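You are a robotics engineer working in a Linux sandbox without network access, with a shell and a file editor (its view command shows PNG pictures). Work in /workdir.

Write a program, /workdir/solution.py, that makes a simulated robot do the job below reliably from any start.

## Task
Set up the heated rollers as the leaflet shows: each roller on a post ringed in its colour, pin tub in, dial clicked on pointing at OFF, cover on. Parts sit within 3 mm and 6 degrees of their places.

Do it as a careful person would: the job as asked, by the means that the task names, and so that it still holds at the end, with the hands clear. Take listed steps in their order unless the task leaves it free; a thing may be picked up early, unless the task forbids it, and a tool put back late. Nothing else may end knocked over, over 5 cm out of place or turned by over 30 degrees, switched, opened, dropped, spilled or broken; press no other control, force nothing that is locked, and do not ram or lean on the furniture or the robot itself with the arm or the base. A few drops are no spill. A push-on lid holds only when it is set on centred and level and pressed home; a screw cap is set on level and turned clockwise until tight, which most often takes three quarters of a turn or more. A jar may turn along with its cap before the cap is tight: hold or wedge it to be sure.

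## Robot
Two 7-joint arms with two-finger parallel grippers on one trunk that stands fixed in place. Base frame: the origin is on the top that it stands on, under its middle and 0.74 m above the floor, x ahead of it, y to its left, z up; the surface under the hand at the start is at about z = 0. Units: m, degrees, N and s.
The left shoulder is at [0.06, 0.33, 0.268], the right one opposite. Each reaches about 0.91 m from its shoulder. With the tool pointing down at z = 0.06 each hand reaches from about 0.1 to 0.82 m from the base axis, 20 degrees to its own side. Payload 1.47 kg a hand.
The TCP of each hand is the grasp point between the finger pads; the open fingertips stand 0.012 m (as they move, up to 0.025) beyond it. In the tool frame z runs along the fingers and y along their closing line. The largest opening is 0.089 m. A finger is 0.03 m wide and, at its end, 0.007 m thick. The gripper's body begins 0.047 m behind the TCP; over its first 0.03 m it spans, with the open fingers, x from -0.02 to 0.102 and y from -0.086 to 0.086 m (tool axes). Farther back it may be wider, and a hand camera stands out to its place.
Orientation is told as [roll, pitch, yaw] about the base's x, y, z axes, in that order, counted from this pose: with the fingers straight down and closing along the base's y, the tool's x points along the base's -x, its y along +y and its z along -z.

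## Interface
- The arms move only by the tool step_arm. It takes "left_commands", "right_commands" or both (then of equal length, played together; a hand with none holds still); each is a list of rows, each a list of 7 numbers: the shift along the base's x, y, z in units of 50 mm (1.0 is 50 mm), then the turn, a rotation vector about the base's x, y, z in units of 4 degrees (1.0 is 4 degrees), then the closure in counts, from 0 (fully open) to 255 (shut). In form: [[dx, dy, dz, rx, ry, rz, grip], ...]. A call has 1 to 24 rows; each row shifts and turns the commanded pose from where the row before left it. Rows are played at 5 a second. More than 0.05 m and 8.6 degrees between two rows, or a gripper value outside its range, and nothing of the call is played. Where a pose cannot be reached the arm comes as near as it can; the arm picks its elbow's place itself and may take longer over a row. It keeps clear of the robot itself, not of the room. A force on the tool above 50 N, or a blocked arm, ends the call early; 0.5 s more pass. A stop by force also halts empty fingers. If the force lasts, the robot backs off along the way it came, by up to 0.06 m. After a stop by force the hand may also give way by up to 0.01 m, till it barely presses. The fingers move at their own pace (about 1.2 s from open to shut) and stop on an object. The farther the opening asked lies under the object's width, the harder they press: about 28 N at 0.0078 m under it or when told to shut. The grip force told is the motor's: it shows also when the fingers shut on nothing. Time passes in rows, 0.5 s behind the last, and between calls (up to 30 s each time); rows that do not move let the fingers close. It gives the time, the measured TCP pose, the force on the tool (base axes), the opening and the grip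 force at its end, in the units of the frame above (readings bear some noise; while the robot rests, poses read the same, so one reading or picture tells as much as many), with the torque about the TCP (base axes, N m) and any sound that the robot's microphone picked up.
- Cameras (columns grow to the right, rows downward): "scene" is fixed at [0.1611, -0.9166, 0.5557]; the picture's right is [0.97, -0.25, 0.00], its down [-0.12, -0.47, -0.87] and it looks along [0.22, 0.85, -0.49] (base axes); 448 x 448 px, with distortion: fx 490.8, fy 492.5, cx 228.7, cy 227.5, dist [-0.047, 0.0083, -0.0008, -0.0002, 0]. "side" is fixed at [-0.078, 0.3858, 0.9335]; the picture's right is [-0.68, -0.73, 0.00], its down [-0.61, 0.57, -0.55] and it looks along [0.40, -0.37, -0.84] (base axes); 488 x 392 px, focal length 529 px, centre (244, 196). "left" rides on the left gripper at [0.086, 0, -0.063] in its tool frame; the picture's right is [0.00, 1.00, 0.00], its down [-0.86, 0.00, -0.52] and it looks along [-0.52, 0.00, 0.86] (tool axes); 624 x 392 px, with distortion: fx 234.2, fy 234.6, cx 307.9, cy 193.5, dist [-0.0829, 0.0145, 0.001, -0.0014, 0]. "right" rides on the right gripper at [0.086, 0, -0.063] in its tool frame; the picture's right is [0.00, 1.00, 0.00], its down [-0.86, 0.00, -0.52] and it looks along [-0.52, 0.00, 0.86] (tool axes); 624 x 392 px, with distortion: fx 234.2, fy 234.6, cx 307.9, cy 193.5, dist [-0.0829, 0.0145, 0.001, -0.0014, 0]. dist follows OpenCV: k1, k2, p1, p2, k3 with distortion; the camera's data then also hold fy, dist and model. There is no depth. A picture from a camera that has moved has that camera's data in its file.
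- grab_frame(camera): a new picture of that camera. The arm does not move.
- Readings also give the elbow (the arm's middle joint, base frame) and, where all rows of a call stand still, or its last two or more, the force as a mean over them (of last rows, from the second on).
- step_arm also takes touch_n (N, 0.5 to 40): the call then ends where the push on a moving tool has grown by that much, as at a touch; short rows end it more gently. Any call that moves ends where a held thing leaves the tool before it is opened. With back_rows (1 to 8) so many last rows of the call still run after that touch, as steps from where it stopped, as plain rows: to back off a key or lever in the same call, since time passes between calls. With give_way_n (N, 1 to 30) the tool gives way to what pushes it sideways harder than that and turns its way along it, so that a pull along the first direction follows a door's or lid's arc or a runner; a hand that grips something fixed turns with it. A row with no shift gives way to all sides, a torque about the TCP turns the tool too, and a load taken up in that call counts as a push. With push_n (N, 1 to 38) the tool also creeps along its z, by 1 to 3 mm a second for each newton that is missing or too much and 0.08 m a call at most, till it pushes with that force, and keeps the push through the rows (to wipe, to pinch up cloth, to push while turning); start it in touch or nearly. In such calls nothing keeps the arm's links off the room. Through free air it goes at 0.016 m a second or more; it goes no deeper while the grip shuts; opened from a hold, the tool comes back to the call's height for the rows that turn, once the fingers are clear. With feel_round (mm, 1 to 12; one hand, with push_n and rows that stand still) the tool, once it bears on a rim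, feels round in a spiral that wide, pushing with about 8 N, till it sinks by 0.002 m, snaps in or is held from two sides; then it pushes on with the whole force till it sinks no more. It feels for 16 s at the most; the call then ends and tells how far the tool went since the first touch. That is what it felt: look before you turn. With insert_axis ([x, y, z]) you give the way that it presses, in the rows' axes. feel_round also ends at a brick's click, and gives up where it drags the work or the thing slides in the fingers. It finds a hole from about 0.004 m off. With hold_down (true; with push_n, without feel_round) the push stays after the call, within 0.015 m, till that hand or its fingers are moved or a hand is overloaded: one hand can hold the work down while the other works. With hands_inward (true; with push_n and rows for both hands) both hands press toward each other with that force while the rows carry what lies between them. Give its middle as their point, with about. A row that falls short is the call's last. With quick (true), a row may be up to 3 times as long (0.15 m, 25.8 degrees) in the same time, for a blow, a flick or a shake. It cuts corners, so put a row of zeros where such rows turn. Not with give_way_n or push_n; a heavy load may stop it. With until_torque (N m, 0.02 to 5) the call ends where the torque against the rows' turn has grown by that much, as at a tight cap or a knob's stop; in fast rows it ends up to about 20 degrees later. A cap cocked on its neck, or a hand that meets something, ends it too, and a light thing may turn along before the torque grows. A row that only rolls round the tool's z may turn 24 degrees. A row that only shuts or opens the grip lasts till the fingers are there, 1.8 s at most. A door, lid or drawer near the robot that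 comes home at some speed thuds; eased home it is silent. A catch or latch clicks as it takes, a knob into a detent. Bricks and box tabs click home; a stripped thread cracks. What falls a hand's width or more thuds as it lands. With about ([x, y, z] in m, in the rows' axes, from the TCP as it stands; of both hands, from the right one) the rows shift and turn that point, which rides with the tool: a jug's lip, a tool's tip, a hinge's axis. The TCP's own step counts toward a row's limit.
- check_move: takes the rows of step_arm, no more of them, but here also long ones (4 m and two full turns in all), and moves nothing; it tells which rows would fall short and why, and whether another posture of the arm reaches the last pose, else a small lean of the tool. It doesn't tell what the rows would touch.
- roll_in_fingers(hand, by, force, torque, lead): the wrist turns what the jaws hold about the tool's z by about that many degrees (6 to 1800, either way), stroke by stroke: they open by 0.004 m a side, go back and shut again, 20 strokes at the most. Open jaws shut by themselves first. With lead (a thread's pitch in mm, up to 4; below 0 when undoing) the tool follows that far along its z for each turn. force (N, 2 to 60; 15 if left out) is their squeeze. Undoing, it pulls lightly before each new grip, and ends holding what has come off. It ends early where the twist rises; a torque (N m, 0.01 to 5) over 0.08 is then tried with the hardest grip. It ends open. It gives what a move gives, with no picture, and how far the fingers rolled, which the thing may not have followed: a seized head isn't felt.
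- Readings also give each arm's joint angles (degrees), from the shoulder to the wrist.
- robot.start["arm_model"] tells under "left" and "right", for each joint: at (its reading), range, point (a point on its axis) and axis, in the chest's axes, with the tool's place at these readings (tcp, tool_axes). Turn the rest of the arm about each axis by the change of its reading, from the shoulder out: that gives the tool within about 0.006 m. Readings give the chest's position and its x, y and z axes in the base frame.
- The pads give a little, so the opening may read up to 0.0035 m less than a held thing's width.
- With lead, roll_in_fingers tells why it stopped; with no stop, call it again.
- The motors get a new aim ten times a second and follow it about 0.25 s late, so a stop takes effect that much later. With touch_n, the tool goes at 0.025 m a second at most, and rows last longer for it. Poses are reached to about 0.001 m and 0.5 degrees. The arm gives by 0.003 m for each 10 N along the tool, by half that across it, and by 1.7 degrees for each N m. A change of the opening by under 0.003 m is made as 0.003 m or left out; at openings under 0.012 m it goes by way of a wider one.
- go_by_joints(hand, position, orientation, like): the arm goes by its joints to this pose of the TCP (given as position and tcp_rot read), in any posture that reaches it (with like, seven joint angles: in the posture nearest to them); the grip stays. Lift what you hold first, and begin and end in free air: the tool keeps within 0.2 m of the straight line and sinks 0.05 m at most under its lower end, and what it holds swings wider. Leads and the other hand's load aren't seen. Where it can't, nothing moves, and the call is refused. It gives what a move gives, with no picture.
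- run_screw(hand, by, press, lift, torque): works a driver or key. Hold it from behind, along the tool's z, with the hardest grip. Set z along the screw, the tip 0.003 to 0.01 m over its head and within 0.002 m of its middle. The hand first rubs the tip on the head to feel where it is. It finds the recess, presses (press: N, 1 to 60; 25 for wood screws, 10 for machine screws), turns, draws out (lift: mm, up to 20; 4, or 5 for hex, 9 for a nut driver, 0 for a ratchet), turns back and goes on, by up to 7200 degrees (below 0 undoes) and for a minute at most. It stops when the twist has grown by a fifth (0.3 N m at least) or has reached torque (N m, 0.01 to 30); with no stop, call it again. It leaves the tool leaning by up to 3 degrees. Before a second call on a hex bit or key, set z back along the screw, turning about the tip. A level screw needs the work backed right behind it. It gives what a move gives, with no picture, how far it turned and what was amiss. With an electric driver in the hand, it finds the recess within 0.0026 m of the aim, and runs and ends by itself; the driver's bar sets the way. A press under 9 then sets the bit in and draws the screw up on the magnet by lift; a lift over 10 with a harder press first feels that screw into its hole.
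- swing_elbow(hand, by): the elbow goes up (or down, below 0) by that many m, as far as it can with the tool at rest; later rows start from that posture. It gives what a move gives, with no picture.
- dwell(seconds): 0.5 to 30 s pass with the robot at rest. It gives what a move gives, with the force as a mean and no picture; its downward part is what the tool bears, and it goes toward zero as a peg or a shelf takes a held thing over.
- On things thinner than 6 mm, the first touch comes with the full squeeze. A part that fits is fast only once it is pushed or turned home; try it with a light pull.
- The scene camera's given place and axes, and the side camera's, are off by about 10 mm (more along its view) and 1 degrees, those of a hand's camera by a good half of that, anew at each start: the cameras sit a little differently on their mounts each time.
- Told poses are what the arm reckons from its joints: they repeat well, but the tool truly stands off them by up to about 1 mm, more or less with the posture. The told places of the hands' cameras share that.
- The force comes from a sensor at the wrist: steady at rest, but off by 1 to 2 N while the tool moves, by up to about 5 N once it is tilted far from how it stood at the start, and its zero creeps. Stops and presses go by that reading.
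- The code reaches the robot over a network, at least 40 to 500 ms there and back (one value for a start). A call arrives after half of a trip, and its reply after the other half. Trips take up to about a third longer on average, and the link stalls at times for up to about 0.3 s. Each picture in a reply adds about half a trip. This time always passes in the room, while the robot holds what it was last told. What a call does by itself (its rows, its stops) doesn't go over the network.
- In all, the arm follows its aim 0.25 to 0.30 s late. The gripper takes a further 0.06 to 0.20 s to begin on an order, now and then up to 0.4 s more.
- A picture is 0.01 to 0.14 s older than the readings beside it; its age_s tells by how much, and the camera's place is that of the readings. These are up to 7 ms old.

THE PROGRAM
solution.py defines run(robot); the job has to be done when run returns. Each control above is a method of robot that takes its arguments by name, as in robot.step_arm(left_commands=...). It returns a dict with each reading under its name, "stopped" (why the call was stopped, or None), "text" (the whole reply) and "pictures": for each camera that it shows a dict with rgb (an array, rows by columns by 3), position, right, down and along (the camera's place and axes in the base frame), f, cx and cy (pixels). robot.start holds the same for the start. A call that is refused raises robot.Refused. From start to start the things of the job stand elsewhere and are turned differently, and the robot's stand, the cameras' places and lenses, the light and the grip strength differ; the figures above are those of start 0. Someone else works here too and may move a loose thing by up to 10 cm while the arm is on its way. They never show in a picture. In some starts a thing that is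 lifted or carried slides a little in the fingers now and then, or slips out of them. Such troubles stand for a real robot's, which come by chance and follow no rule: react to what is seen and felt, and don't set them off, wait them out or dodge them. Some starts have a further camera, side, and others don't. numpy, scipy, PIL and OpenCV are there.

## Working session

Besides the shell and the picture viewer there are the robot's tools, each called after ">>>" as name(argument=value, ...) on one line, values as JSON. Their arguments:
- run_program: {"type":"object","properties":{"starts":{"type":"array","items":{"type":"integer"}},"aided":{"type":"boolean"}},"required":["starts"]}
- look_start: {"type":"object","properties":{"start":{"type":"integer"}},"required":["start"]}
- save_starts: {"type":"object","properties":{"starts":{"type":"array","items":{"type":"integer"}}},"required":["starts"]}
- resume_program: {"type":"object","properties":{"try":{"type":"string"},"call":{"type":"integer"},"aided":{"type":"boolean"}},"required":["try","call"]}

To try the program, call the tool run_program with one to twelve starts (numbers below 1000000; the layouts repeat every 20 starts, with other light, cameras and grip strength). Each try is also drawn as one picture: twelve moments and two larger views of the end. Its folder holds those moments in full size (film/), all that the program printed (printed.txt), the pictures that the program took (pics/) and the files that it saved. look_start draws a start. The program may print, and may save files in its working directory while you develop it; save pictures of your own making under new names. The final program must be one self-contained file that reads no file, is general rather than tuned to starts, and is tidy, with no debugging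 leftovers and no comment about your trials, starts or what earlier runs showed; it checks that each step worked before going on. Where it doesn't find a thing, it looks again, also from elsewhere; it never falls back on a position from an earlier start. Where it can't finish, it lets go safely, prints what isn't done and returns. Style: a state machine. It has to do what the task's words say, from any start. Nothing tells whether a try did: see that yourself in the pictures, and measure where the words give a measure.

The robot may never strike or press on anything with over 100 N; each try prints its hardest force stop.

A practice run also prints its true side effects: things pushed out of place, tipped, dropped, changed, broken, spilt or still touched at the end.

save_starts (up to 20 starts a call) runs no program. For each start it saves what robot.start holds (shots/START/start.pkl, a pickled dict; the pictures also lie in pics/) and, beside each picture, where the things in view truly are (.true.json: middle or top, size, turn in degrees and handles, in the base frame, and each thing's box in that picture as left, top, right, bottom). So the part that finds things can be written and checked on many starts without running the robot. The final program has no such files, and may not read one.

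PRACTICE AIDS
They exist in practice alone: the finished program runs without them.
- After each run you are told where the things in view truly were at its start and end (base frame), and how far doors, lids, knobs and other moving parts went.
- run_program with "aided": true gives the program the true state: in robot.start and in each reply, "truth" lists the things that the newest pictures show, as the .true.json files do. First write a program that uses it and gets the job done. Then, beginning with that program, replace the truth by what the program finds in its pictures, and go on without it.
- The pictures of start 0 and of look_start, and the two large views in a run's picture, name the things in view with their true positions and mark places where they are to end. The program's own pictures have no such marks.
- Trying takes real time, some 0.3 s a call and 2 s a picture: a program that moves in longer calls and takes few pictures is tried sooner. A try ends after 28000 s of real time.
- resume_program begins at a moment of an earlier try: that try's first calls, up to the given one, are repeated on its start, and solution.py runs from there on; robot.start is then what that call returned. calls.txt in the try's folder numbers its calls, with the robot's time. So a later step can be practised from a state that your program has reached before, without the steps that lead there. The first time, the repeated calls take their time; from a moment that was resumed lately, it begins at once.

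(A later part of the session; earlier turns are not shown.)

```bash
cd /workdir/dev; cat src/80_job.py
```

```text
# ---------------------------------------------------------------- the job

MOST_STEPS, MOST_TROUBLES, MOST_INSERTIONS = 500, 14, 3
EASY_COST, STOP_COST, MOST_COST = 4.5, 2, 25
OVER_ROLLERS, ARMS_APART = 0.128, 0.04


class Job:
    """The state machine. Each state is a method that returns the next one; Trouble in any leads to recover."""

    def __init__(self, robot):
        self.arms = [Arm(robot, "right"), Arm(robot, "left")]
        self.world = World()
        self.arm, self.plan, self.doubtful, self.holding = self.arms[0], None, None, False
        self.surveys = self.troubles = self.insertions = 0
        self.inspected = self.confused = self.steep = False

    def run(self):
        state = self.clear_table_top
        for _ in range(MOST_STEPS):
            try:
                state = state()
            except Trouble as trouble:
                print(f"{state.__name__}: {trouble}")
                log('TROUBLE', trouble)
                self.troubles += 1
                state = self.recover if self.troubles <= MOST_TROUBLES + 3 * self.holding else None
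            if not state:
                break
        self.finish()

    # ---- moving and looking

    def other(self, arm):
        return self.arms[self.arms[0] is arm]

    def stand(self, arm, tight=False):
        """The robot's fixed parts, as wide as this arm has to keep off them."""
        own, other = [LEAST_KEEP_OUT] * 2 if tight else (OWN_KEEP_OUT, OTHER_KEEP_OUT)
        return MAST + arm.column(own) + self.other(arm).column(other)

    def obstacles(self, arm, things=ANY_CLUTTER):
        return self.stand(arm) + self.other(arm).links(ARMS_APART) + [TABLE, BACK_WALL, ANY_PART] + things

    def planner(self, part, tight=False):
        return Planner(self.world, part, {arm: self.stand(arm, tight) for arm in self.arms}, tight)

    def look(self):
        arm, other = self.arm, self.other(self.arm)
        return arm.look(MAST + arm.column() + arm.links()[:FOREARM.stop] + other.column() + other.links())

    def look_from(self, eye, target, headings=ALL_HEADINGS):
        """A list with the view from there; an empty one if the camera can't get there."""
        reached = self.arm.swing_to_any(view_poses(eye, target, headings), self.obstacles(self.arm))
        return [self.look()] if reached else []

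    def park(self, arm):
        place = np.array([0.33, 0.55 * np.sign(arm.chain.shoulder[1]), 0.36])
        tools = [Pose(place, roll.R @ TOOL_DOWN) for roll in ROLLS[::3]]
        if np.linalg.norm(arm.pose.p - place) > 0.02 and not arm.swing_to_any(tools, self.obstacles(arm)):
            raise Trouble(f"the {arm.side} arm finds no way aside")

    def use(self, arm):
        self.park(self.other(arm))
        self.arm = arm

    def withdraw(self):
        """Lift the hand, with what it holds, clear of everything on the table."""
        load = (self.plan.part.kind, self.plan.hold) if self.holding else ()
        if lift_needed(self.arm.pose, *load) > 0.003:
            hover, bend, top = way_up(self.arm.pose, self.steep, *load)
            self.arm.move(hover, 0.012)
            self.arm.move_through(bend, top)

    def reach_over(self, contact, things, hand_balls):
        """Swing to the top of a contact. Tells whether the robot would go down from there; if not, it is shunned."""
        arm = self.arm
        hover, bend, top = contact.way
        if arm.swing(contact.posture, top, self.obstacles(arm, things), hand_balls) and arm.can_move(bend, hover, contact.tool):
            self.steep = contact.steep
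            return True
        arm.shun(contact.tool, contact.posture)
        log('SHUN')
        return False

    def view_heater(self):
        """Look at the heater from all round and learn where it is; the first time, also how the camera sits."""
        arm, world, shift = self.arm, self.world, 0.4 * self.surveys
        side = np.sign(arm.chain.shoulder[1])
        eye = np.array([0.33, 0.05 * side, 0.46]) + 0.06 * np.sin([shift, 2 * shift, 0])
        views = self.look_from(eye, (0.31, 0, 0), np.radians([180, 170, 190, 0]))
        if not views:
            raise Trouble("there is no way to look at the heater")
        screens = [solid for part in world.parts if part.seat and part.kind is not COVER for solid in part.solids()]
        guesses = [pose for pose in (world.heater, spot_heater(views)) if pose]
        if not guesses:
            raise Trouble("the heater is not to be seen")
        pose = guesses[-1]
        if arm.camera.calibrated:
            fits = [fit_heater(guess, views, FLAT_SPREAD, screens) for guess in guesses]
            pose = max(fits, key=lambda fit: fit.support).pose
        for angle in side * (np.radians(135 + 90 * np.arange(4)) + shift):
            eye = pose.p + 0.07 * np.array([np.cos(angle), np.sin(angle), 0]) + 0.33 * UP
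            views += self.look_from(eye, pose.p + 0.04 * UP, angle + np.radians([0, -15, 15, -30, 30]))
        if arm.camera.calibrated:
            fit = fit_heater(pose, views, FLAT_SPREAD, screens)
        else:
            fit = calibrate(arm.camera, views, spot_heater(views) or pose)
            if fit.support < 0.7 or len(views) < 3:
                arm.camera = None
                raise Trouble("the pictures of the heater do not agree")
        log('heater', fit.pose.p, fit.pose.R[:2, 0], fit.support, arm.camera.correction)
        if fit.support > 0.4:
            world.place_heater(fit.pose)
        return views

    def view_side(self):
        """Look over this arm's half of the table, from other places each time."""
        side, views = np.sign(self.arm.chain.shoulder[1]), []
        middle = np.array([0.33, (0.30, 0.38, 0.24)[self.surveys % 3] * side, 0])
        for offset in circle(4) @ turn(UP * 0.5 * self.surveys) * (0.17, 0.24 * side, 0):
            views += self.look_from(middle + offset + 0.40 * UP, middle + 0.3 * offset)
        return views

    # ---- the part in the hand

    def still_held(self):
        return abs(self.arm.opening - self.plan.part.kind.width) < 0.0045

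    def measure_hold(self, view):
        """Learn from the view how the part sits in the fingers. Tells whether that is about as it was."""
        plan, kind = self.plan, self.plan.part.kind
        if not self.still_held():
            raise Trouble(f"the {kind.name} has slipped out")
        fit = fit_held(kind, view, plan.hold, 0.1 if self.insertions else 0.22)
        pose = kind is DIAL and DIAL.find_mark(fit.pose, [view], ()) or fit.pose
        slide = (plan.hold @ PADS).step_to(pose.inverse() @ view.tool @ PADS)
        log('hold', fit.hits, fit.expected, (slide[:3] * 1000).round(1), np.degrees(slide[3:]).round(1))
        plan.hold = pose.inverse() @ view.tool
        if plan.goal.seat and (fit.support < kind.least_support or kind.top_evidence(pose, [view], ()) < -0.8):
            raise Trouble(f"the {kind.name} is not in the fingers as it should be")
        return np.linalg.norm(slide[:3]) < 0.008 and np.linalg.norm(slide[3:]) < np.radians(8)

    def measure_heater(self, view):
        """Learn from the view exactly where the heater is. Tells whether it is about where it was."""
        held = self.plan.part.kind.solids(view.tool @ self.plan.hold.inverse())
        screens = self.world.part_solids(self.plan.part) + held * (self.plan.part.kind is not COVER)
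        fit = fit_heater(self.world.heater, [view], [0.002, 0.002, 4e-4, 1e-3, 1e-3, 0.005], screens)
        d = self.world.heater.step_to(fit.pose)
        log('heater sup %.2f' % fit.support, fit.expected, d[:3] * 1000, np.degrees(d[3:]))
        if fit.support > 0.4:
            self.world.place_heater(fit.pose)
        return fit.support > 0.25 or fit.expected.sum() < 40

    def tool_over_goal(self, height):
        return (self.world.heater @ self.plan.goal.seat).shifted(UP * height) @ self.plan.hold

    def height_over_goal(self):
        return self.arm.pose.p[2] - self.tool_over_goal(0).p[2]

    def nearest_arms(self, part):
        return sorted(self.arms, key=lambda arm: np.linalg.norm(arm.chain.shoulder - part.pose.p))

    def plan_to(self, part, goals, most_cost, tight=False):
        return self.planner(part, tight).plan(self.nearest_arms(part), goals, most_cost)

    def plan_via_spots(self, part, most_cost, stops, tight=False):
        """The first move of the cheapest way to a seat with at most so many stops on spots; None if there is none.
        Its cost is that of the whole way."""
        world, start = self.world, part.pose
        best = self.plan_to(part, world.seat_goals(part.kind), most_cost, tight)
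        for lying in (False, True)[:min(stops, 1 + (start.tilt > 45))]:
            left = (best.cost if best else most_cost) - STOP_COST
            first = self.plan_to(part, world.spot_goals(part, lying), left, tight)
            if first:
                part.pose = first.goal.pose
                rest = self.plan_via_spots(part, left - first.cost, int(lying))
                part.pose = start
                if rest:
                    best, first.cost = first, first.cost + STOP_COST + rest.cost
        return best

    # ---- states

    def clear_table_top(self):
        for arm in self.arms:
            if arm.pose.p[2] < 0.33:
                arm.move(arm.pose.shifted(UP * (0.33 - arm.pose.p[2])))
        return self.survey

    def survey(self):
        """Find the heater, what sits on it, and everything else on the table."""
        world, views = self.world, []
        try:
            for arm in sorted(self.arms, key=lambda arm: arm is not self.arm):
                self.use(arm)
                new_camera = arm.camera is None
                own = self.view_heater() if new_camera or not views else []
                own += self.view_side()
                if new_camera:
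                    world.place_heater(calibrate(arm.camera, own, world.heater).pose)
                views += own
        finally:
            self.surveys += 1
        world.forget_loose()
        world.check_seats(views)
        world.find_loose(views)
        self.inspected, self.confused = True, False
        return self.choose

    def inspect(self):
        """See from all round that what was put on the heater sits right."""
        self.inspected = self.world.check_seats(self.view_heater())
        if not self.inspected:
            raise Trouble("something does not sit right on the heater")
        return self.choose

    def choose(self):
        """Take the first of the parts now due that is easy to bring to its seat."""
        due = self.world.due_kinds()
        if due in ([], [COVER]) and not self.inspected:
            return self.inspect
        if not due:
            return None
        for part in self.world.due_parts():
            if not part.sure:
                self.doubtful = part
                return self.examine
            self.plan = self.plan_to(part, self.world.seat_goals(part.kind), EASY_COST)
            if self.plan:
                return self.approach
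        return self.choose_harder

    def choose_harder(self):
        """Allow awkward holds and a handier place on the way; then a squeeze past a column; then moving a neighbour."""
        parts = self.world.due_parts()
        if not parts:
            raise Trouble(f"no {self.world.due_kinds()[0].name} is to be seen")
        for arm in self.arms:
            self.park(arm)
        plans = chain((self.plan_via_spots(part, MOST_COST, 2, tight) for tight in (False, True) for part in parts),
                      (self.plan_to(part, self.world.spot_goals(part, part.pose.tilt > 45, parts), MOST_COST)
                       for part in self.world.neighbours(parts)))
        self.plan = next(filter(None, plans), None)
        if not self.plan:
            for arm in self.arms:
                arm.failures.clear()
            raise Trouble(f"no {parts[0].kind.name} can be reached")
        return self.approach

    def examine(self):
        """Look at the ends of a part whose top has not been seen yet, till it is clear which way up it is."""
        part, kind, screens, views = self.doubtful, self.doubtful.kind, self.world.screens(self.doubtful), []
        self.use(self.nearest_arms(part)[0])
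        for tools in end_view_poses(part, screens):
            if self.arm.swing_to_any(tools, self.obstacles(self.arm, self.world.solids())):
                views.append(self.look())
                fits = [refit_part(kind, way, views, screens) for way in kind.ways_up(part.pose)]
                evidence = [kind.top_evidence(fit.pose, views, screens) for fit in fits]
                log('examine', np.round(evidence, 2), [round(fit.support, 2) for fit in fits])
                if fits[np.argmax(evidence)].support > 0.4:
                    part.pose = fits[np.argmax(evidence)].pose
                    if max(evidence) > 0.5:
                        break
        part.sure = True
        return self.choose

    def approach(self):
        """Bring the open hand over the part and see exactly where it is."""
        plan, part, kind, arm = self.plan, self.plan.part, self.plan.part.kind, self.plan.arm
        self.use(arm)
        arm.grip(kind.width + SLACK)
        if not self.reach_over(plan.contact, self.world.solids(), HAND_BALLS):
            return self.choose
        arm.move_through(*plan.contact.way[::-1])
        view, screens = self.look(), self.world.screens(part)
        fit = refit_part(kind, part.pose, [view], screens)
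        d = part.pose.step_to(fit.pose)
        evidence = kind.top_evidence(fit.pose, [view], screens)
        log('refit sup %.2f' % fit.support, fit.expected, d[:3] * 1000, np.degrees(d[3:]), 'ev %.1f' % evidence)
        if fit.support < 0.4:
            raise Trouble(f"the {kind.name} is no longer where it was")
        if evidence < -0.6:
            part.pose = kind.ways_up(fit.pose)[-1]
            self.withdraw()
            return self.choose
        part.pose = fit.pose
        marked = kind is DIAL and DIAL.find_mark(fit.pose, [view], screens)
        if marked:
            log('mark', np.degrees(fit.pose.step_to(marked)[3:]))
            plan.hold, part.pose = marked.inverse() @ fit.pose @ plan.hold, marked
        return self.grasp

    def grasp(self):
        arm, kind = self.arm, self.plan.part.kind
        tool = self.plan.part.pose @ self.plan.hold
        self.inspected = self.inspected and kind is COVER
        self.world.dial_clicked &= kind is not DIAL
        arm.move(hover_over(tool, self.steep))
        arm.feel(tool, 4)
        short = tool.local(arm.pose.p)
        if np.linalg.norm(short) > 0.006:
            arm.shun(tool)
            raise Trouble(f"the fingers met something on their way to the {kind.name}")
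        self.plan.hold = self.plan.hold @ Pose(short * (1, 0, 1))
        arm.grip(0)
        if not self.still_held():
            arm.shun(tool)
            raise Trouble(f"the fingers did not close on the {kind.name}")
        self.holding, self.insertions, self.plan.part.seat, arm.heard = True, 0, None, ""
        return self.carry

    def carry(self):
        """Lift the part and bring it over its goal, turned as suits the arm."""
        plan, arm, kind = self.plan, self.arm, self.plan.part.kind
        self.withdraw()
        for roll, contact in self.planner(plan.part).leaves(arm, plan.hold, plan.goal)[:8]:
            if self.reach_over(contact, self.world.solids(plan.part), load_balls(kind, plan.hold)):
                plan.hold = ROLLS[roll] @ plan.hold
                return self.align if plan.goal.seat else self.set_aside
        raise Trouble(f"there is no way to carry the {kind.name}")

    def align(self):
        """Come down over the seat in steps, each time seeing where the part and the heater are."""
        kind, seat = self.plan.part.kind, self.plan.goal.seat
        high, low = OVER_ROLLERS - seat.p[2], kind.mouth + 0.008
        for height in (high, low) if self.height_over_goal() > high else (low,):
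            self.arm.move(self.tool_over_goal(height), 0.015)
            view = self.look()
            if not self.measure_hold(view):
                return self.carry
            if not self.measure_heater(view) and height == high:
                raise Trouble("the heater is no longer where it was")
        self.arm.move(self.tool_over_goal(kind.mouth + 0.005))
        return self.insert

    def insert(self):
        """Lower the part by touch till it is home; if it catches on a rim, feel round for the way in."""
        arm, kind = self.arm, self.plan.part.kind
        self.insertions += 1
        self.inspected = False
        if not arm.feel(self.tool_over_goal(max(0.001, kind.mouth - 0.010)), 12, 0.0015):
            arm.feel(self.tool_over_goal(-0.002), 8, 0.003)
        log('height', self.height_over_goal())
        home = max(0.004, 0.2 * kind.mouth)
        if self.height_over_goal() > home:
            arm.stay(3, push_n=10, feel_round=5, insert_axis=[0, 0, -1])
            log('height', self.height_over_goal())
        if self.height_over_goal() < home:
            return self.click if kind is DIAL else self.release
        arm.move(arm.pose.shifted(UP * (kind.mouth + 0.008 - self.height_over_goal())), 0.004)
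        if self.insertions == MOST_INSERTIONS:
            raise Trouble(f"the {kind.name} does not go home")
        return self.align

    def click(self):
        """Turn the dial on its spindle to point at OFF, then press it with the closed fingertips till it snaps on."""
        arm, plan = self.arm, self.plan
        self.measure_hold(self.look())
        seat = self.world.heater @ plan.goal.seat
        arm.move(Pose((arm.pose @ plan.hold.inverse()).p, seat.R) @ plan.hold)
        arm.grip(DIAL.width + SLACK)
        self.holding = False
        arm.move(arm.pose.shifted(0.025 * UP), 0.012)
        arm.grip(0)
        lowest = arm.pose.at([np.clip(-0.3 * arm.pose.R[2, 0], -0.015, 0.015), 0, tip_reach(0)])
        tool = arm.pose.shifted(seat.at(UP * DIAL.height) - lowest)
        arm.move(tool.shifted(0.008 * UP), 0.006)
        for newtons in (28, 38):
            if "snap" not in arm.heard:
                arm.feel(tool.shifted(-0.022 * UP), newtons, 0.001)
                arm.move(tool.shifted(0.008 * UP), 0.006)
        self.world.dial_clicked = "snap" in arm.heard
        if not self.world.dial_clicked:
            raise Trouble("the dial does not click on")
        return self.release

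    def set_aside(self):
        plan, arm = self.plan, self.arm
        arm.move_through(*way_up(plan.goal.pose @ plan.hold, self.steep)[1::-1])
        if not self.measure_hold(self.look()):
            return self.carry
        tool = plan.goal.pose @ plan.hold
        arm.move(hover_over(tool, self.steep))
        if not arm.feel(tool.shifted(-0.003 * UP), 3):
            arm.feel(tool.shifted(-0.04 * UP), 3, 0.002)
        return self.release

    def release(self):
        part, goal = self.plan.part, self.plan.goal
        self.arm.grip(part.kind.width + SLACK)
        self.holding = False
        part.seat, part.pose = goal.seat, self.world.heater @ goal.seat if goal.seat else goal.pose
        self.withdraw()
        if self.confused:
            return self.survey
        return self.inspect if goal.seat and not self.world.is_seated(part, [self.look()]) else self.choose

    def recover(self):
        """Get the hand empty and clear of the table, then look everything over."""
        arm, self.confused = self.arm, True
        arm.stay(3)
        self.holding = self.holding and self.still_held()
        if not self.holding and self.plan:
            arm.grip(max(arm.opening, self.plan.part.kind.width + SLACK))
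        with suppress(Trouble):
            self.withdraw()
        return self.put_back if self.holding else self.survey

    def put_back(self):
        """Find a free place for the part in the hand."""
        plan, world = self.plan, self.world
        planner = self.planner(plan.part)
        for goal in world.spot_goals(plan.part, False) + world.spot_goals(plan.part, True) + [plan.part]:
            if planner.leaves(self.arm, plan.hold, goal):
                plan.goal = goal
                return self.carry
        raise Trouble(f"there is no place for the {plan.part.kind.name}")

    # ---- the end

    def let_go(self):
        if self.holding:
            self.arm.feel(self.arm.pose.shifted(-UP * self.arm.pose.p[2]), 4, 0.015)
            self.arm.grip(self.plan.part.kind.width + SLACK)
            self.holding = False
        self.withdraw()

    def finish(self):
        """Set down what is still in the hand, take the hands away and tell what is left to do."""
        for step in [self.let_go] + [partial(self.park, arm) for arm in self.arms]:
            try:
                step()
            except Trouble as trouble:
                print(f"finish: {trouble}")
        left = [kind.name for kind in KINDS for seat in kind.seats if self.world.is_free(seat)]
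        print("Not done: " + ", ".join(left) if left else "The heated rollers are set up.")


def run(robot):
    Job(robot).run()
```

```bash
cd /workdir/dev; cat src/75_plan.py src/70_world.py
```

```text
# ---------------------------------------------------------------- planning

ROLLS = [Pose(R=turn(UP * np.radians(15 * k))) for k in range(24)]
ALL_HEADINGS = np.radians(np.arange(0, 360, 30))
SLACK, LEAST_GAP, CLEAR_OF_COLUMN = 0.010, 0.002, 0.21
HOVER, OVER_BINS, CLEAR_HEIGHT = 0.05, 0.135, 0.155


@lru_cache(maxsize=None)
def holds(kind, lying):
    """The ways to hold such a part to put it down upright or lying, the surest first:
    each a cost and the tool's pose in the part's frame."""
    tip, found = tip_reach(kind.width), []
    line = np.outer(np.arange(kind.grip_low + 0.0005, kind.height, 0.001), UP)
    body = np.concatenate([solid.skin(0.008) for solid in kind.solids(Pose())])
    best_tilt, best_height = (90, kind.height / 2) if lying else (0, kind.height)
    for tilt in range(-150, 181, 15):
        R = turn(Y_AXIS * np.radians(tilt)) @ TOOL_DOWN
        sine, cosine = np.abs(R[[0, 2], 2])
        # The shallower bites let the pads' corners pass the axis of a lying part and yet stay off the table.
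        dips = [kind.radius - 0.0035] * int(sine > 0.4) + [0.0055] * int(sine > 0.8)
        for dip, bite in [(1, 0.010)] + [(dip, (dip - 0.016 * cosine) / sine) for dip in dips]:
            ways = []
            for anchor in line[::-1]:
                hold = Pose(anchor + R[:, 2] * (bite - tip), R)
                x, _, z = hold.local(line).T
                touching = line[(np.abs(x) < 0.013) & (z < tip - 0.002) & (z > tip - 0.038), 2]
                lowest = hold.at(UP * tip)[2] - 0.016 * sine
                if (len(touching) >= 6 and (abs(tilt) >= 90 or lying or lowest > kind.grip_low + 0.003)
                        and distances(PALM_SOLIDS, hold.local(body)).min() > 0.006):
                    cost = (abs(abs(tilt) - best_tilt) / 30 + 0.7 * (tilt < 0) + 0.1 * max(0, 20 - len(touching))
                            + 20 * max(0, abs(touching.mean() - best_height) - 0.010) + 0.7 * (dip < 0.006))
                    ways.append((cost, hold))
            lower = ways[len(ways) * (5 if lying else 3) // 6:]
            found += sorted(ways, key=lambda way: way[0])[:1] + lower[:len(ways) > 20]
    return sorted(found, key=lambda way: way[0])


def load_balls(kind, hold):
    """The hand's balls together with some that cover the part in it, even if that swivels."""
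    solid = kind.solids(hold.inverse())[0]
    half = solid.half if isinstance(solid, Box) else solid.half[[0, 0, 1]]
    counts = np.ceil(half / half.min()).astype(int)
    middles = solid.pose.at(grid(*[(2 * np.arange(n) + 1 - n) * h / n for h, n in zip(half, counts)]))
    return np.r_[HAND_BALLS, np.c_[middles, np.full(len(middles), 1.3 * half.min())], [[*PADS.p, 0.7 * kind.height]]]


def from_column(place):
    """The level line from the nearer column's axis to the place."""
    return (place - LEFT_COLUMN_FOOT * (1, np.copysign(1, place[1]), 0)) * (1, 1, 0)


def is_near_column(tool):
    return np.linalg.norm(from_column(tool.p)) < CLEAR_OF_COLUMN


def hover_over(tool, steep):
    """The tool drawn back from a part: straight up if steep, else square to the fingers' closing line
    and away from a near column."""
    away, across = from_column(tool.p), tool.R[:, 1]
    back = UP + 0.7 * unit(away) * ramp(np.linalg.norm(away), 0.16, 0.10)
    return tool.shifted(HOVER * (UP if steep else unit(back - across * (across @ back))))


def lift_needed(tool, kind=None, hold=None):
    """How far the tool has to rise till neither the hand nor the part that it holds can meet the parts on the table."""
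    points = [tool.at(gripper_skin(50))]
    if kind:
        dangling = tool.at([PADS.p]) - 0.85 * kind.height * UP
        points += [dangling] + [solid.corners() for solid in kind.solids(tool @ hold.inverse())]
    return max(0, CLEAR_HEIGHT - np.concatenate(points)[:, 2].min())


def way_up(tool, steep, *load):
    """Three tool poses that lead from a part to free air. Near a column they lead forward too;
    if steep, only once above the bins."""
    hover = hover_over(tool, steep)
    bend = hover.shifted(UP * max(0, OVER_BINS - hover.p[2]) * steep)
    x, y, _ = from_column(bend.p)
    forward = np.sqrt(CLEAR_OF_COLUMN ** 2 - y ** 2) - x if is_near_column(bend) else 0
    return hover, bend, bend.shifted([forward, 0, lift_needed(bend, *load)])


def end_view_poses(part, screens):
    """Yields lists of tool poses from which the camera sees an end of the part, the best views first."""
    ends = [(part.pose.at(UP * z), sign * part.pose.axis) for sign, z in ((1, part.kind.height), (-1, 0))]
    for end, outward in sorted(ends, key=lambda end: abs(end[0][0] + 0.2 * end[1][0] - 0.35)):
        for distance, lift in ((0.26, 0.9), (0.33, 0.8), (0.3, 1.4)) if outward[2] > -0.3 else ():
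            eyes = [end + distance * unit(outward + lift * UP + aside * np.cross(UP, outward)) for aside in (0, 0.5, -0.5)]
            eyes = [eye for eye in eyes if not any(crosses(solid, end[None], eye, 0.004)[0] for solid in screens)]
            if eyes:
                yield [tool for eye in eyes for tool in view_poses(eye, end, ALL_HEADINGS)]


class Contact:
    """The tool's pose where it takes or leaves a part, its way up from there, and the posture at that way's top."""

    def __init__(self, tool, steep, way, posture, cost):
        self.tool, self.steep, self.way, self.posture, self.cost = tool, steep, way, posture, cost


class Plan:
    """An arm takes the part at the contact, with the tool at hold in the part's frame, and brings it to the goal."""

    def __init__(self, part, arm, hold, contact, goal, cost):
        self.part, self.arm, self.hold, self.contact, self.goal, self.cost = part, arm, hold, contact, goal, cost


class Planner:
    """Finds how to move one part among everything else."""

    def __init__(self, world, part, robot_parts, tight):
        """robot_parts tells for each arm what of the robot is in its way.
        If they are drawn tight, the robot is asked about each pose near a column."""
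        self.part, self.kind, self.robot_parts, self.tight = part, part.kind, robot_parts, tight
        self.floor = [TABLE] + world.boards + heater_solids(world.heater)[:1]
        self.solids = world.furnishings + heater_solids(world.heater)[1:] + world.part_solids(part) + [BACK_WALL]
        width = round(self.kind.width * 1000)
        closed = gripper_skin(width)
        self.skin = np.r_[gripper_skin(width + round(SLACK * 1000)), closed[closed[:, 2] > 0.015]]

    def hand_room(self, arm, hold, pose):
        """The least gap round the hand on its way down to the part at this pose, and whether that way is steep.
        The gap is -1 if the hand comes too near anything or the part would meet something on that way."""
        tool = pose @ hold
        if abs(tool.R[2, 1]) > 0.42 or tool.axis[2] > 0.1 or arm.has_failed(tool):
            return -1, False
        skin = tool.at(self.skin)
        if distances(self.floor, skin[skin[:, 2] < BODY_TOP + 0.003]).min(initial=1) < 0.0023:
            return -1, False
        body = self.kind.solids(pose)[0]
        around = [solid for solid in self.solids + self.floor if body.distance(solid.pose.p) > 0]
        for steep in (False, True) if is_near_column(tool) else (False,):
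            way = np.array([stop.p for stop in (tool, *way_up(tool, steep))]) - tool.p
            gap = swept_gap(self.solids + self.robot_parts[arm], skin, way, LEAST_GAP)
            way[0] = 0.4 * way[1]
            if gap > LEAST_GAP and swept_gap(around, body.skin(0.016), way, -0.004) > -0.004:
                return gap, steep
        return -1, False

    def contacts(self, arm, hold, pose, rolls):
        """The best contacts, cheapest first, for these rolls of the hold about the part at this pose.
        Their keys are the roll and whether the wrist is flipped, which can't be changed with a load."""
        tools = [pose @ ROLLS[roll] @ hold for roll in rolls]
        gaps, steeps = map(np.array, zip(*(self.hand_room(arm, ROLLS[roll] @ hold, pose) for roll in rolls)))
        usable = np.flatnonzero(gaps > 0)
        if not len(usable):
            return {}
        owner, q = arm.chain.postures(np.array([tools[i].p for i in usable]), np.array([tools[i].R for i in usable]))
        if not len(q):
            return {}
        owner = usable[owner]
        ways = {i: way_up(tools[i], steeps[i], self.kind, hold) for i in usable}
        solids = self.solids + self.robot_parts[arm] + self.floor
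        strain, gap = arm.chain.strain(q), np.inf
        for shift in np.diff([[stop.p for stop in (tools[i], *ways[i])] for i in owner], axis=1).transpose(1, 0, 2):
            if shift.any():
                q, gap_now = arm.chain.follow(q, shift, solids)
                gap = np.minimum(gap, gap_now)
        cost = (np.maximum(strain, arm.chain.strain(q)) + 2 * ramp(gaps[owner], 0.012, 0) ** 2 + 2 * ramp(gap, 0.03, 0)
                + 0.1 * np.abs(q - arm.posture).max(1))
        found = {}
        for k in np.argsort(cost):
            i = owner[k]
            if gap[k] > 0.005 and not arm.has_failed(tools[i], q[k]):
                found.setdefault((rolls[i], is_flipped(q[k])), Contact(tools[i], steeps[i], ways[i], q[k], cost[k]))
        return {key: contact for key, contact in found.items()
                if not (self.tight and is_near_column(contact.tool)) or arm.can_reach(contact.tool)}

    def leaves(self, arm, hold, goal):
        """The rolls and contacts at which the arm can leave at the goal the part that it holds now."""
        contacts = self.contacts(arm, hold, goal.pose, self.kind.alike)
        return [(roll, contact) for (roll, flipped), contact in contacts.items() if flipped == is_flipped(arm.posture)]

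    def join(self, arm, hold, hold_cost, takes, leaves, goal, most_cost):
        """The cheapest plan of a take and a leave that fit each other and have an open way between them, or None."""
        pairs = [(hold_cost + take.cost + leave.cost, roll, take, leave)
                 for (roll, flipped), take in takes.items() for (end_roll, end_flipped), leave in leaves.items()
                 if flipped == end_flipped and (end_roll - roll) % 24 in self.kind.alike]
        solids = self.solids + self.robot_parts[arm] + [TABLE, ANY_PART]
        for cost, roll, take, leave in sorted(pairs, key=lambda pair: pair[0])[:3]:
            balls = load_balls(self.kind, ROLLS[roll] @ hold)
            if cost < most_cost and any(arm.chain.routes(take.posture, leave.posture, solids, balls)):
                return Plan(self.part, arm, ROLLS[roll] @ hold, take, goal, cost)
        return None

    def plan(self, arms, goals, most_cost):
        """The best way to take the part and bring it to one of the goals; None if there is none."""
        best = None
        for hold_cost, hold in holds(self.kind, goals[0].pose.tilt > 45) if goals else ():
            if hold_cost + 1.2 > most_cost:
                break
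            for arm in arms:
                takes = self.contacts(arm, hold, self.part.pose, self.kind.grips)
                for goal in goals if takes else ():
                    leaves = self.contacts(arm, hold, goal.pose, self.kind.grips)
                    plan = self.join(arm, hold, hold_cost, takes, leaves, goal, most_cost)
                    if plan:
                        best, most_cost = plan, plan.cost
                        break
                if best and best.cost < hold_cost + 2:
                    break
        return best

# ---------------------------------------------------------------- what is known of the table

NEIGHBOURLY = 0.12


class Part:
    """A part at a pose. seat is its place on the heater if it sits there; sure tells that its top has been seen."""

    def __init__(self, kind, pose, seat=None, sure=True):
        self.kind, self.pose, self.seat, self.sure = kind, pose, seat, sure

    def solids(self):
        return self.kind.solids(self.pose)


class World:
    def __init__(self):
        self.heater, self.parts, self.dial_clicked = None, [], False
        self.furnishings, self.boards, self.spots = [], [], []

    def place_heater(self, pose):
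        self.heater = Pose.flat(*pose.p[:2], np.arctan2(pose.R[1, 0], pose.R[0, 0]))
        for part in self.parts:
            if part.seat:
                part.pose = self.heater @ part.seat

    def part_solids(self, without=None):
        return [solid for part in self.parts if part is not without for solid in part.solids()]

    def solids(self, without=None):
        return self.furnishings + heater_solids(self.heater) + self.part_solids(without)

    def screens(self, part):
        """What may hide the part from a camera: not the clear cover, nor a post within the part."""
        solids = self.furnishings + heater_solids(self.heater)
        solids += [solid for other in self.parts if other is not part and other.kind is not COVER for solid in other.solids()]
        return [solid for solid in solids if part.solids()[0].distance(solid.pose.p) > 0]

    def due_kinds(self):
        """The kinds that are still wanted for the leaflet's first unfinished step."""
        return next(filter(None, ([kind for kind in step if self.seat_goals(kind)] for step in STEPS)), [])

    def loose(self, kinds):
        parts = [part for part in self.parts if part.kind in kinds and not part.seat]
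        return sorted(parts, key=lambda part: (kinds.index(part.kind), part.pose.tilt))

    def due_parts(self):
        """The loose parts that are wanted next. Any that lie on the heater come first, or the others would hem them in."""
        parts, body = self.loose(self.due_kinds()), heater_solids(self.heater)[0]
        return [part for part in parts if body.distance(np.r_[part.solids()[0].pose.p[:2], BODY_TOP / 2]) < 0] or parts

    def neighbours(self, parts):
        """The other parts close to these that may be moved, the nearest first."""
        middles = np.array([part.solids()[0].pose.p for part in parts])
        gaps = {other: distances(other.solids(), middles, 0.2).min() for other in self.parts
                if other not in parts and (other.kind in ROLLERS or not other.seat)}
        return [other for other in sorted(gaps, key=gaps.get) if gaps[other] < NEIGHBOURLY]

    def is_free(self, seat):
        return all(part.seat is not seat for part in self.parts)

    def seat_goals(self, kind):
        return [Part(kind, self.heater @ seat, seat) for seat in kind.seats if self.is_free(seat)]

    def spot_goals(self, part, lying, far_from=()):
        """The part on a few bare places with room for the hand: upright, or lying with its top toward the robot."""
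        kind = part.kind
        room = distances(self.solids(part), self.spots + UP * 0.03, 0.11) - part.solids()[0].radius
        room *= distances([other.solids()[0] for other in far_from], self.spots, 1) > NEIGHBOURLY + kind.height / 2
        cost = np.linalg.norm(self.spots - (0.38, np.clip(part.pose.p[1], -0.25, 0.25), 0), axis=1) - 3 * room
        spots = []
        for i in np.argsort(cost):
            if room[i] > 0.015 and all(np.linalg.norm(self.spots[i] - spot) > 0.08 for spot in spots):
                spots.append(self.spots[i])
        if not lying:
            return [Part(kind, Pose(spot)) for spot in spots[:4]]
        return [Part(kind, Pose(spot + UP * kind.radius, turn(-Y_AXIS * np.pi / 2)) @ Pose(-UP * kind.height / 2))
                for spot in spots[:4]]

    def is_seated(self, part, views):
        """Whether the views show this part sitting on its seat."""
        kind, screens = part.kind, self.screens(part)
        fit = Fit(part.pose, kind.seat_outlines, views, [0.002] * 3 + [0.002, 0.002, 0.02], screens, (5, 3, 2))
        marked = kind.find_mark(fit.pose, views, screens)
        off = part.pose.step_to(marked or fit.pose)
        log('seated?', kind.name, 'sup %.2f' % fit.support, fit.expected, kind.confirm(fit.pose, views, screens), off[:3] * 1000, np.degrees(off[3:]))
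        return (fit.support > 0.5 and (part in self.parts or kind.confirm(fit.pose, views, screens)) and marked is not None
                and np.linalg.norm(off[:3]) < 0.003 and (len(kind.alike) == 24 or abs(off[5]) < np.radians(5)))

    def check_seats(self, views):
        """Go by the views as to what sits on the heater. Tells whether all is as it was thought to be."""
        before = {part.seat for part in self.parts}
        covered = not self.seat_goals(COVER)
        for kind in KINDS[3:] if covered else KINDS[:-1]:
            known = [part for part in self.parts if part.kind is kind and part.seat]
            for part in known + self.seat_goals(kind) * (kind is not DIAL or self.dial_clicked):
                seated = self.is_seated(part, views)
                self.parts = [other for other in self.parts if other is not part] + [part] * bool(seated)
        return before - {None} == {part.seat for part in self.parts} - {None}

    def forget_loose(self):
        self.parts = [part for part in self.parts if part.seat]

    def find_loose(self, views):
        furnishings, boards, spots = find_furnishings(views, self.heater)
        if len(furnishings + boards) >= len(self.furnishings + self.boards):
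            self.furnishings, self.boards, self.spots = furnishings, boards, spots
        fixed = self.furnishings + heater_solids(self.heater)
        for kind in KINDS:
            missing, others = len(self.seat_goals(kind)), self.part_solids()
            for pose in find_parts(kind, missing, views, self.heater, fixed, others) if missing else ():
                self.parts.append(Part(kind, pose, sure=kind.top_evidence(pose, views, fixed + others) > 1))
        log('FOUND', [(p.kind.name[:4], p.pose.p.round(3).tolist(), round(p.pose.tilt), p.sure) for p in self.parts if not p.seat])
```

```bash
cd /workdir/dev; cat src/60_arm.py
```

```text
# ---------------------------------------------------------------- the arms

ROW_SHIFT, ROW_TURN, MOST_ROWS = 0.05, np.radians(4), 24
CAMERA_MOUNT = Pose((0.086, 0, -0.063), turn(Y_AXIS * np.radians(-31.1)) @ turn(UP * np.pi / 2))

# Balls that cover the hand, as x, y, z and radius in the tool frame, and the radii of those along the arm.
HAND_BALLS = np.array([[0, 0, -0.145, 0.05], [0, 0.035, -0.075, 0.045], [0, -0.035, -0.075, 0.045],
                       [0, 0.035, -0.01, 0.035], [0, -0.035, -0.01, 0.035], [0.087, 0, -0.065, 0.028],
                       [-0.045, 0, -0.11, 0.032]])
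ARM_RADII = np.array([0.055, 0.065, 0.075, 0.06, 0.055, 0.052, 0.052, 0.052, 0.06, 0.05, 0.045])
MAST = [Cylinder(Pose(), 0.065, 0, 0.12), rod(0.12 * UP, np.array([-0.11, 0, 0.5]), 0.03),
        Cylinder(Pose(-0.05 * X_AXIS), 0.11, 0.5, 0.9)]

# The column under a shoulder as radii and heights; the space round it that its own arm and the other arm
# may refuse to enter; and the space that neither enters at all.
LEFT_COLUMN_FOOT = np.array([0.06, 0.33, 0])
COLUMN = [(0.064, 0, 0.012), (0.05, 0, 0.21), (0.07, 0.2, 0.33)]
OWN_KEEP_OUT = [(0.082, 0, 0.11), (0.066, 0.11, 0.2), (0.07, 0.2, 0.33)]
OTHER_KEEP_OUT = [(0.082, 0, 0.17), (0.133, 0.17, 0.34)]
LEAST_KEEP_OUT = [(0.062, 0, 0.2), (0.07, 0.2, 0.33)]
UPPER_ARM, FOREARM, WRIST = slice(0, 3), slice(3, 6), slice(8, 11)


class Trouble(Exception):
    """A step did not work out."""


def is_flipped(posture):
    return bool(posture[5] < 0)


class Chain:
    """One arm's kinematics, for many postures at once."""

    def __init__(self, start, side):
        model = start["arm_model"][side]
        chest = Pose(start["chest position"], np.transpose(start["chest axes"]))
        self.given, self.limits = np.radians(model["at"]), np.radians(model["range"])
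        self.points, self.axes = chest.at(model["point"]), unit(model["axis"]) @ chest.R.T
        self.tool = chest @ Pose(model["tcp"], Rotation.from_matrix(np.transpose(model["tool_axes"])).as_matrix())
        self.shoulder = self.points[0]

    def forward(self, q):
        """The tool's places and axes, and the joints' places and axes."""
        R, shift = np.tile(np.eye(3), (len(q), 1, 1)), np.zeros((len(q), 3))
        joints, axes = np.empty((2, len(q), 7, 3))
        for j, angle in enumerate((q - self.given).T[..., None, None]):
            joints[:, j], axes[:, j] = R @ self.points[j] + shift, R @ self.axes[j]
            cross = np.cross(np.eye(3), self.axes[j])
            R = R @ (np.eye(3) + np.sin(angle) * cross + (1 - np.cos(angle)) * (cross @ cross))
            shift = joints[:, j] - R @ self.points[j]
        return R @ self.tool.p + shift, R @ self.tool.R, joints, axes

    def pose(self, q):
        p, R = self.forward(q[None])[:2]
        return Pose(p[0], R[0])

    def reach(self, q, p, R, rounds, held_joints=()):
        """The postures that the least joint motion takes from q to these tool poses, and which got there."""
        q = q.copy()
        for _ in range(rounds):
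            place, axes_now, joints, axes = self.forward(q)
            spin = Rotation.from_matrix(R @ axes_now.transpose(0, 2, 1)).as_rotvec()
            error = np.c_[p - place, 0.3 * spin]
            J = np.concatenate([np.cross(axes, place[:, None] - joints), 0.3 * axes], 2)
            J[:, list(held_joints)] = 0
            step = (J @ np.linalg.solve(J.transpose(0, 2, 1) @ J + 1e-4 * np.eye(6), error[..., None]))[..., 0]
            q += step / np.maximum(1, np.abs(step).max(1, keepdims=True) / 0.5)
        return q, np.linalg.norm(error, axis=1) < 5e-4

    def postures(self, p, R):
        """Several postures for each tool pose: which pose each belongs to, and the postures."""
        wrists = ((0, 70), (90, 40), (-90, 40), (180, -50))
        seeds = np.radians([[0, -10, swivel, 120, *wrist, 0] for swivel in (0, -30, 30, -60, 60) for wrist in wrists])
        owner = np.repeat(np.arange(len(p)), len(seeds))
        q, p, R = np.tile(seeds, (len(p), 1)), p[owner], R[owner]
        for _ in range(2):
            place, axes = self.forward(q)[:2]
            now, wanted = place - self.shoulder, p - 0.2 * R[:, :, 2] - self.shoulder
            q[:, 0] += self.axes[0, 2] * (np.arctan2(wanted[:, 1], wanted[:, 0]) - np.arctan2(now[:, 1], now[:, 0]))
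        place, axes, _, joint_axes = self.forward(q)
        q[:, 6] = np.arctan2((np.cross(axes[:, :, 0], R[:, :, 0]) * joint_axes[:, 6]).sum(1),
                             (axes[:, :, 0] * R[:, :, 0]).sum(1))
        q, there = self.reach(q, p, R, 16, held_joints=[2])
        q[:, ::2] = (q[:, ::2] + np.pi) % (2 * np.pi) - np.pi
        there &= self.play(q) > 0
        return owner[there], q[there]

    def play(self, q):
        """How far the postures stay from the joints' limits, less a reserve."""
        return np.minimum(q - self.limits[:, 0], self.limits[:, 1] - q).min(1) - np.radians(6)

    def strain(self, q):
        """A cost that is lowest with the elbow up and bent, the wrist unflipped and all joints far from their limits."""
        return (0.6 * np.abs(q[:, 2]) + 0.25 * np.abs(q[:, 4]) + 4 * np.maximum(0, 0.25 - self.play(q))
                + 1.5 * np.maximum(0, 0.35 - np.abs(q[:, 5])) + np.maximum(0, -q[:, 1] - 0.9)
                + 3 * np.maximum(0, 1.05 - q[:, 3]) + 1.3 * (q[:, 5] < 0))

    def balls(self, q, hand_balls=HAND_BALLS):
        """The middles of the balls along the arm and of those on the hand."""
        p, R, joints, axes = self.forward(q)
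        upper_end, elbow, wrist = joints[:, 2], joints[:, 3], joints[:, 4]
        back = axes[:, 4] * np.sign(self.axes[4] @ (self.points[3] - self.points[4]))
        forearm = [wrist + back * length for length in (0.24, 0.18, 0.12, 0.06, 0)]
        arm = [0.35 * self.shoulder + 0.65 * upper_end, upper_end, elbow, (elbow + forearm[0]) / 2, *forearm,
               p - 0.247 * R[:, :, 2], p - 0.2 * R[:, :, 2]]
        return np.stack(arm, 1), p[:, None] + hand_balls[:, :3] @ R.transpose(0, 2, 1)

    def room(self, q, solids, hand_balls=None):
        """The least gap from the arm to the solids and to itself; with hand_balls, the hand's gap counts too."""
        carried = HAND_BALLS if hand_balls is None else hand_balls
        arm, hand = self.balls(q, carried)

        def gap(first, first_radii, second, second_radii):
            apart = np.linalg.norm(first[:, :, None] - second[:, None], axis=-1)
            return (apart - first_radii[:, None] - second_radii).min((1, 2))

        gaps = [(distances(solids, arm, 0.14) - ARM_RADII).min(1),
                gap(hand, carried[:, 3], arm[:, :FOREARM.stop], ARM_RADII[:FOREARM.stop]),
                gap(arm[:, WRIST], ARM_RADII[WRIST], arm[:, UPPER_ARM], ARM_RADII[UPPER_ARM])]
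        if hand_balls is not None:
            gaps.append((distances(solids, hand, 0.12) - carried[:, 3]).min(1))
        return np.min(gaps, 0)

    def follow(self, q, shift, solids):
        """The postures after a straight shift of the tool, and the least gap on the way (-1 where it fails)."""
        p, R = self.forward(q)[:2]
        gap = self.room(q, solids)
        for share in np.linspace(0, 1, int(np.abs(shift).max() / 0.04) + 2)[1:]:
            q, there = self.reach(q, p + share * shift, R, 4)
            gap = np.minimum(gap, np.where(there & (self.play(q) > 0), self.room(q, solids), -1))
        return q, gap

    def is_clear(self, stops, solids, hand_balls, margin):
        """Whether the way by the joints through these postures keeps the margin. It may be as tight as it is
        at the first and the last, but only near them."""
        way = np.concatenate([np.linspace(a, b, int(np.abs(b - a).max() / 0.06) + 3) for a, b in zip(stops, stops[1:])])
        gaps = self.room(way, solids, hand_balls)
        gain = 0.02 * np.r_[0, np.abs(np.diff(way, axis=0)).max(1).cumsum()]
        return (gaps > np.minimum(np.minimum(gaps[0] + gain, gaps[-1] + gain[-1] - gain) - 0.005, margin)).all()

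    def stages(self, start, end, loaded):
        """Postures along the way by the joints, so close that the tool goes nearly straight between them
        and, with a load, tilts no more between them than at them."""
        way = np.linspace(start, end, 31)
        p, R = self.forward(way)[:2]
        tilts = np.degrees(np.arccos(np.clip(-R[:, 2, 2], -1, 1)))
        stray = np.linalg.norm(p[:, None] - np.linspace(p[0], p[-1], 30), axis=2).min(1).max()
        if loaded and tilts.max() > max(tilts[0], tilts[-1]) + 2:
            middle = way[tilts.argmax()]
        elif stray > 0.15 or p[:, 2].min() < min(p[0, 2], p[-1, 2]) - 0.035:
            middle = max(way[[15, 10, 20]], key=lambda q: min(abs(q[5]), 0.3))
        else:
            return [end]
        return self.stages(start, middle, loaded) + self.stages(middle, end, loaded)

    def routes(self, start, end, solids, hand_balls, way_back=()):
        """Lists of postures that lead from start to end with room to spare, the shortest first.
        way_back are the postures through which the arm came to start, the latest first."""
        def raised(share, wrist_from=None):
            q = start + share * (end - start)
            wrist = (0, np.radians(80), q[6]) if wrist_from is None else wrist_from[4:]
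            return np.r_[q[0], np.radians([-12, 0, 112]), wrist]

        loaded = len(hand_balls) > len(HAND_BALLS)
        p, R = self.forward(np.array([start, end]))[:2]
        over_start, over_end = self.reach(np.array([start, end]), p + 0.08 * UP, R, 6)[0]
        usual = [[], [over_start], [over_end], [over_start, over_end],
                 [raised(0.5)], [raised(0)], [raised(1)], [raised(0), raised(1)], [raised(0, start)],
                 [raised(1, end)], [raised(0, start), raised(1, end)], [raised(0.5, start), raised(0.5, end)],
                 [raised(0, start), raised(0, end), raised(1, end)]]
        shares = np.random.default_rng(0).uniform(-0.1, 1.1, (60, 7))
        others = start + shares * (end - start) - np.outer(np.linspace(0, 0.4, 60), np.eye(7)[1])
        lifted = [[over_start, *between, over_end] for between in usual[4:]]
        retraced = [[*way_back[:k + 1], *between] for k in range(len(way_back)) for between in usual]
        for ways, margin, least_play in ((usual + [[q] for q in others] + lifted, 0.012, 0), (retraced, 0.006, -0.05)):
            for stops in ([start, *between, end] for between in ways):
                if ((self.play(np.array(stops))[1:-1] > least_play).all()
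                        and not (loaded and len(set(map(is_flipped, stops))) > 1)
                        and self.is_clear(stops, solids, hand_balls, margin)):
                    yield [q for a, b in zip(stops, stops[1:]) for q in self.stages(a, b, loaded)]


class Arm:
    """One arm of the robot with its gripper and camera, and its newest readings."""

    def __init__(self, robot, side):
        self.robot, self.side = robot, side
        self.chain = Chain(robot.start, side)
        self.camera = None
        self.closure, self.heard, self.failures, self.way_back = 0, "", [], []
        self.read(robot.start)

    def read(self, reply):
        angles = reply[self.side + "_tcp_rot"]
        self.pose = Pose(reply[self.side + "_position"],
                         Rotation.from_euler("xyz", angles, degrees=True).as_matrix() @ TOOL_DOWN)
        self.posture = np.radians(reply[self.side + "_joint angles"])
        self.opening = reply[self.side + "_gripper_width"]
        self.stopped = reply.get("stopped")
        self.heard += str(reply.get("heard", ""))

    def column(self, shape=COLUMN):
        return [Cylinder(Pose(self.chain.shoulder * (1, 1, 0)), *sizes) for sizes in shape]

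    def links(self, margin=0):
        arm, hand = self.chain.balls(self.posture[None])
        radii = np.r_[ARM_RADII, HAND_BALLS[:, 3]] + margin
        return [Cylinder(Pose(middle), r, -r, r) for middle, r in zip(np.r_[arm[0], hand[0]], radii)]

    def shun(self, tool, posture=None):
        """Note that this tool pose has failed: from that posture, or else whatever the posture."""
        self.failures.append((tool, posture))

    def has_failed(self, tool, posture=None):
        return any((q is None or posture is not None and np.abs(q - posture).max() < 0.7)
                   and np.linalg.norm(tool.step_to(failed) / np.repeat([0.02, 0.4], 3)) < 1 for failed, q in self.failures)

    def row(self, step):
        return [*map(float, np.r_[step[:3] / ROW_SHIFT, step[3:] / ROW_TURN]), self.closure]

    def rows(self, goal, pace):
        step = self.pose.step_to(goal)
        count = np.ceil(max(np.linalg.norm(step[:3]) / pace, np.linalg.norm(step[3:]) / np.radians(6), 1))
        count = int(min(count, MOST_ROWS))
        return [self.row(step / count)] * count

    def play(self, rows, **options):
        try:
            self.read(self.robot.step_arm(**{self.side + "_commands": rows}, **options))
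        except self.robot.Refused as refusal:
            raise Trouble(f"a move was refused: {refusal}")

    def stay(self, count=1, **options):
        self.play([[0, 0, 0, 0, 0, 0, self.closure]] * count, **options)

    def can_move(self, *goals):
        """Whether the robot would take the tool through these poses."""
        rows = [self.row(start.step_to(end) / 4) for start, end in zip((self.pose,) + goals, goals) for _ in range(4)]
        return f"{self.side} hand would fall short" not in self.robot.check_move(**{self.side + "_commands": rows})

    def can_reach(self, tool):
        """Whether the robot knows any posture for this tool pose."""
        reply = self.robot.check_move(**{self.side + "_commands": [self.row(self.pose.step_to(tool))]})
        return "no clear posture" not in reply["text"]

    def move(self, goal, pace=0.03):
        """Go straight through free air."""
        self.play(self.rows(goal, pace))
        if self.stopped or np.linalg.norm(self.pose.p - goal.p) > 0.008:
            raise Trouble(f"the {self.side} hand did not arrive ({self.stopped})")

    def move_through(self, *stops):
        for stop in stops:
            if np.linalg.norm(stop.p - self.pose.p) > 0.002:
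                self.move(stop)

    def feel(self, goal, newtons, pace=0.004):
        """Go straight and slowly, till something is touched. Tells whether it was."""
        self.play(self.rows(goal, pace), touch_n=newtons)
        held_back = not self.stopped and np.linalg.norm(self.pose.p - goal.p) > 0.002
        if held_back:
            self.play([self.row(goal.step_to(self.pose))])
        return held_back or bool(self.stopped)

    def grip(self, opening):
        self.closure = int(np.clip(round(255 * (1 - opening / FULL_OPENING)), 0, 255))
        self.stay()

    def go(self, posture, tool):
        """One stretch by the joints. Tells whether the robot took it; if it is stopped, it backs off a little."""
        start = self.posture
        with warnings.catch_warnings():
            warnings.filterwarnings("ignore", "Gimbal lock")
            angles = Rotation.from_matrix(tool.R @ TOOL_DOWN).as_euler("xyz", degrees=True)
        try:
            self.read(self.robot.go_by_joints(hand=self.side, position=tool.p.tolist(), orientation=angles.tolist(),
                                              like=np.degrees(posture).tolist()))
        except self.robot.Refused:
            return False
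        self.way_back = [start] + self.way_back[:3]
        if self.stopped:
            trouble, back = Trouble(f"the {self.side} arm was stopped on its way ({self.stopped})"), start - self.posture
            self.play(self.rows(self.chain.pose(self.posture + back / max(1, np.abs(back).max() / 0.3)), 0.02))
            raise trouble
        return True

    def swing(self, posture, tool, solids, hand_balls):
        """Go by the joints to a posture and its tool pose. Tells whether a way was open."""
        for _ in range(3):
            start = self.posture
            for route in islice(self.chain.routes(start, posture, solids, hand_balls, self.way_back), 8):
                if all(self.go(q, self.chain.pose(q)) for q in route[:-1]) and self.go(posture, tool):
                    return True
                if self.posture is not start:
                    break
            else:
                break
        return False

    def swing_to_any(self, tools, solids, hand_balls=HAND_BALLS):
        """Go to the handiest of these tool poses. Tells whether one could be reached."""
        p, R = np.array([tool.p for tool in tools]), np.array([tool.R for tool in tools])
        owner, q = self.chain.postures(p, R)
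        if not len(q):
            return False
        cost = self.chain.strain(q) + 0.3 * np.abs(q - self.posture).max(1) + 3 * (1 + R[owner, 2, 2])
        cost[self.chain.room(q, solids, hand_balls) < 0.02] = np.inf
        best = np.unique(cost.round(3), return_index=True)[1][:5]
        return any(self.swing(q[i], tools[owner[i]], solids, hand_balls) for i in best if cost[i] < np.inf)

    def look(self, solids=()):
        self.stay()
        picture = self.robot.grab_frame(camera=self.side)["pictures"][self.side]
        self.camera = self.camera or Camera(neutral_gain([picture]))
        return View(picture, self.camera, self.pose, self.opening, solids)


def view_poses(eye, target, headings):
    """Tool poses that put the camera at eye, looking at target, with the picture's top toward each heading."""
    along = unit(np.subtract(target, eye))
    poses = []
    for heading in headings:
        right = unit(np.cross(along, [np.cos(heading), np.sin(heading), 0]))
        poses.append(Pose(eye, np.c_[right, np.cross(along, right), along]) @ CAMERA_MOUNT.inverse())
    return poses
```

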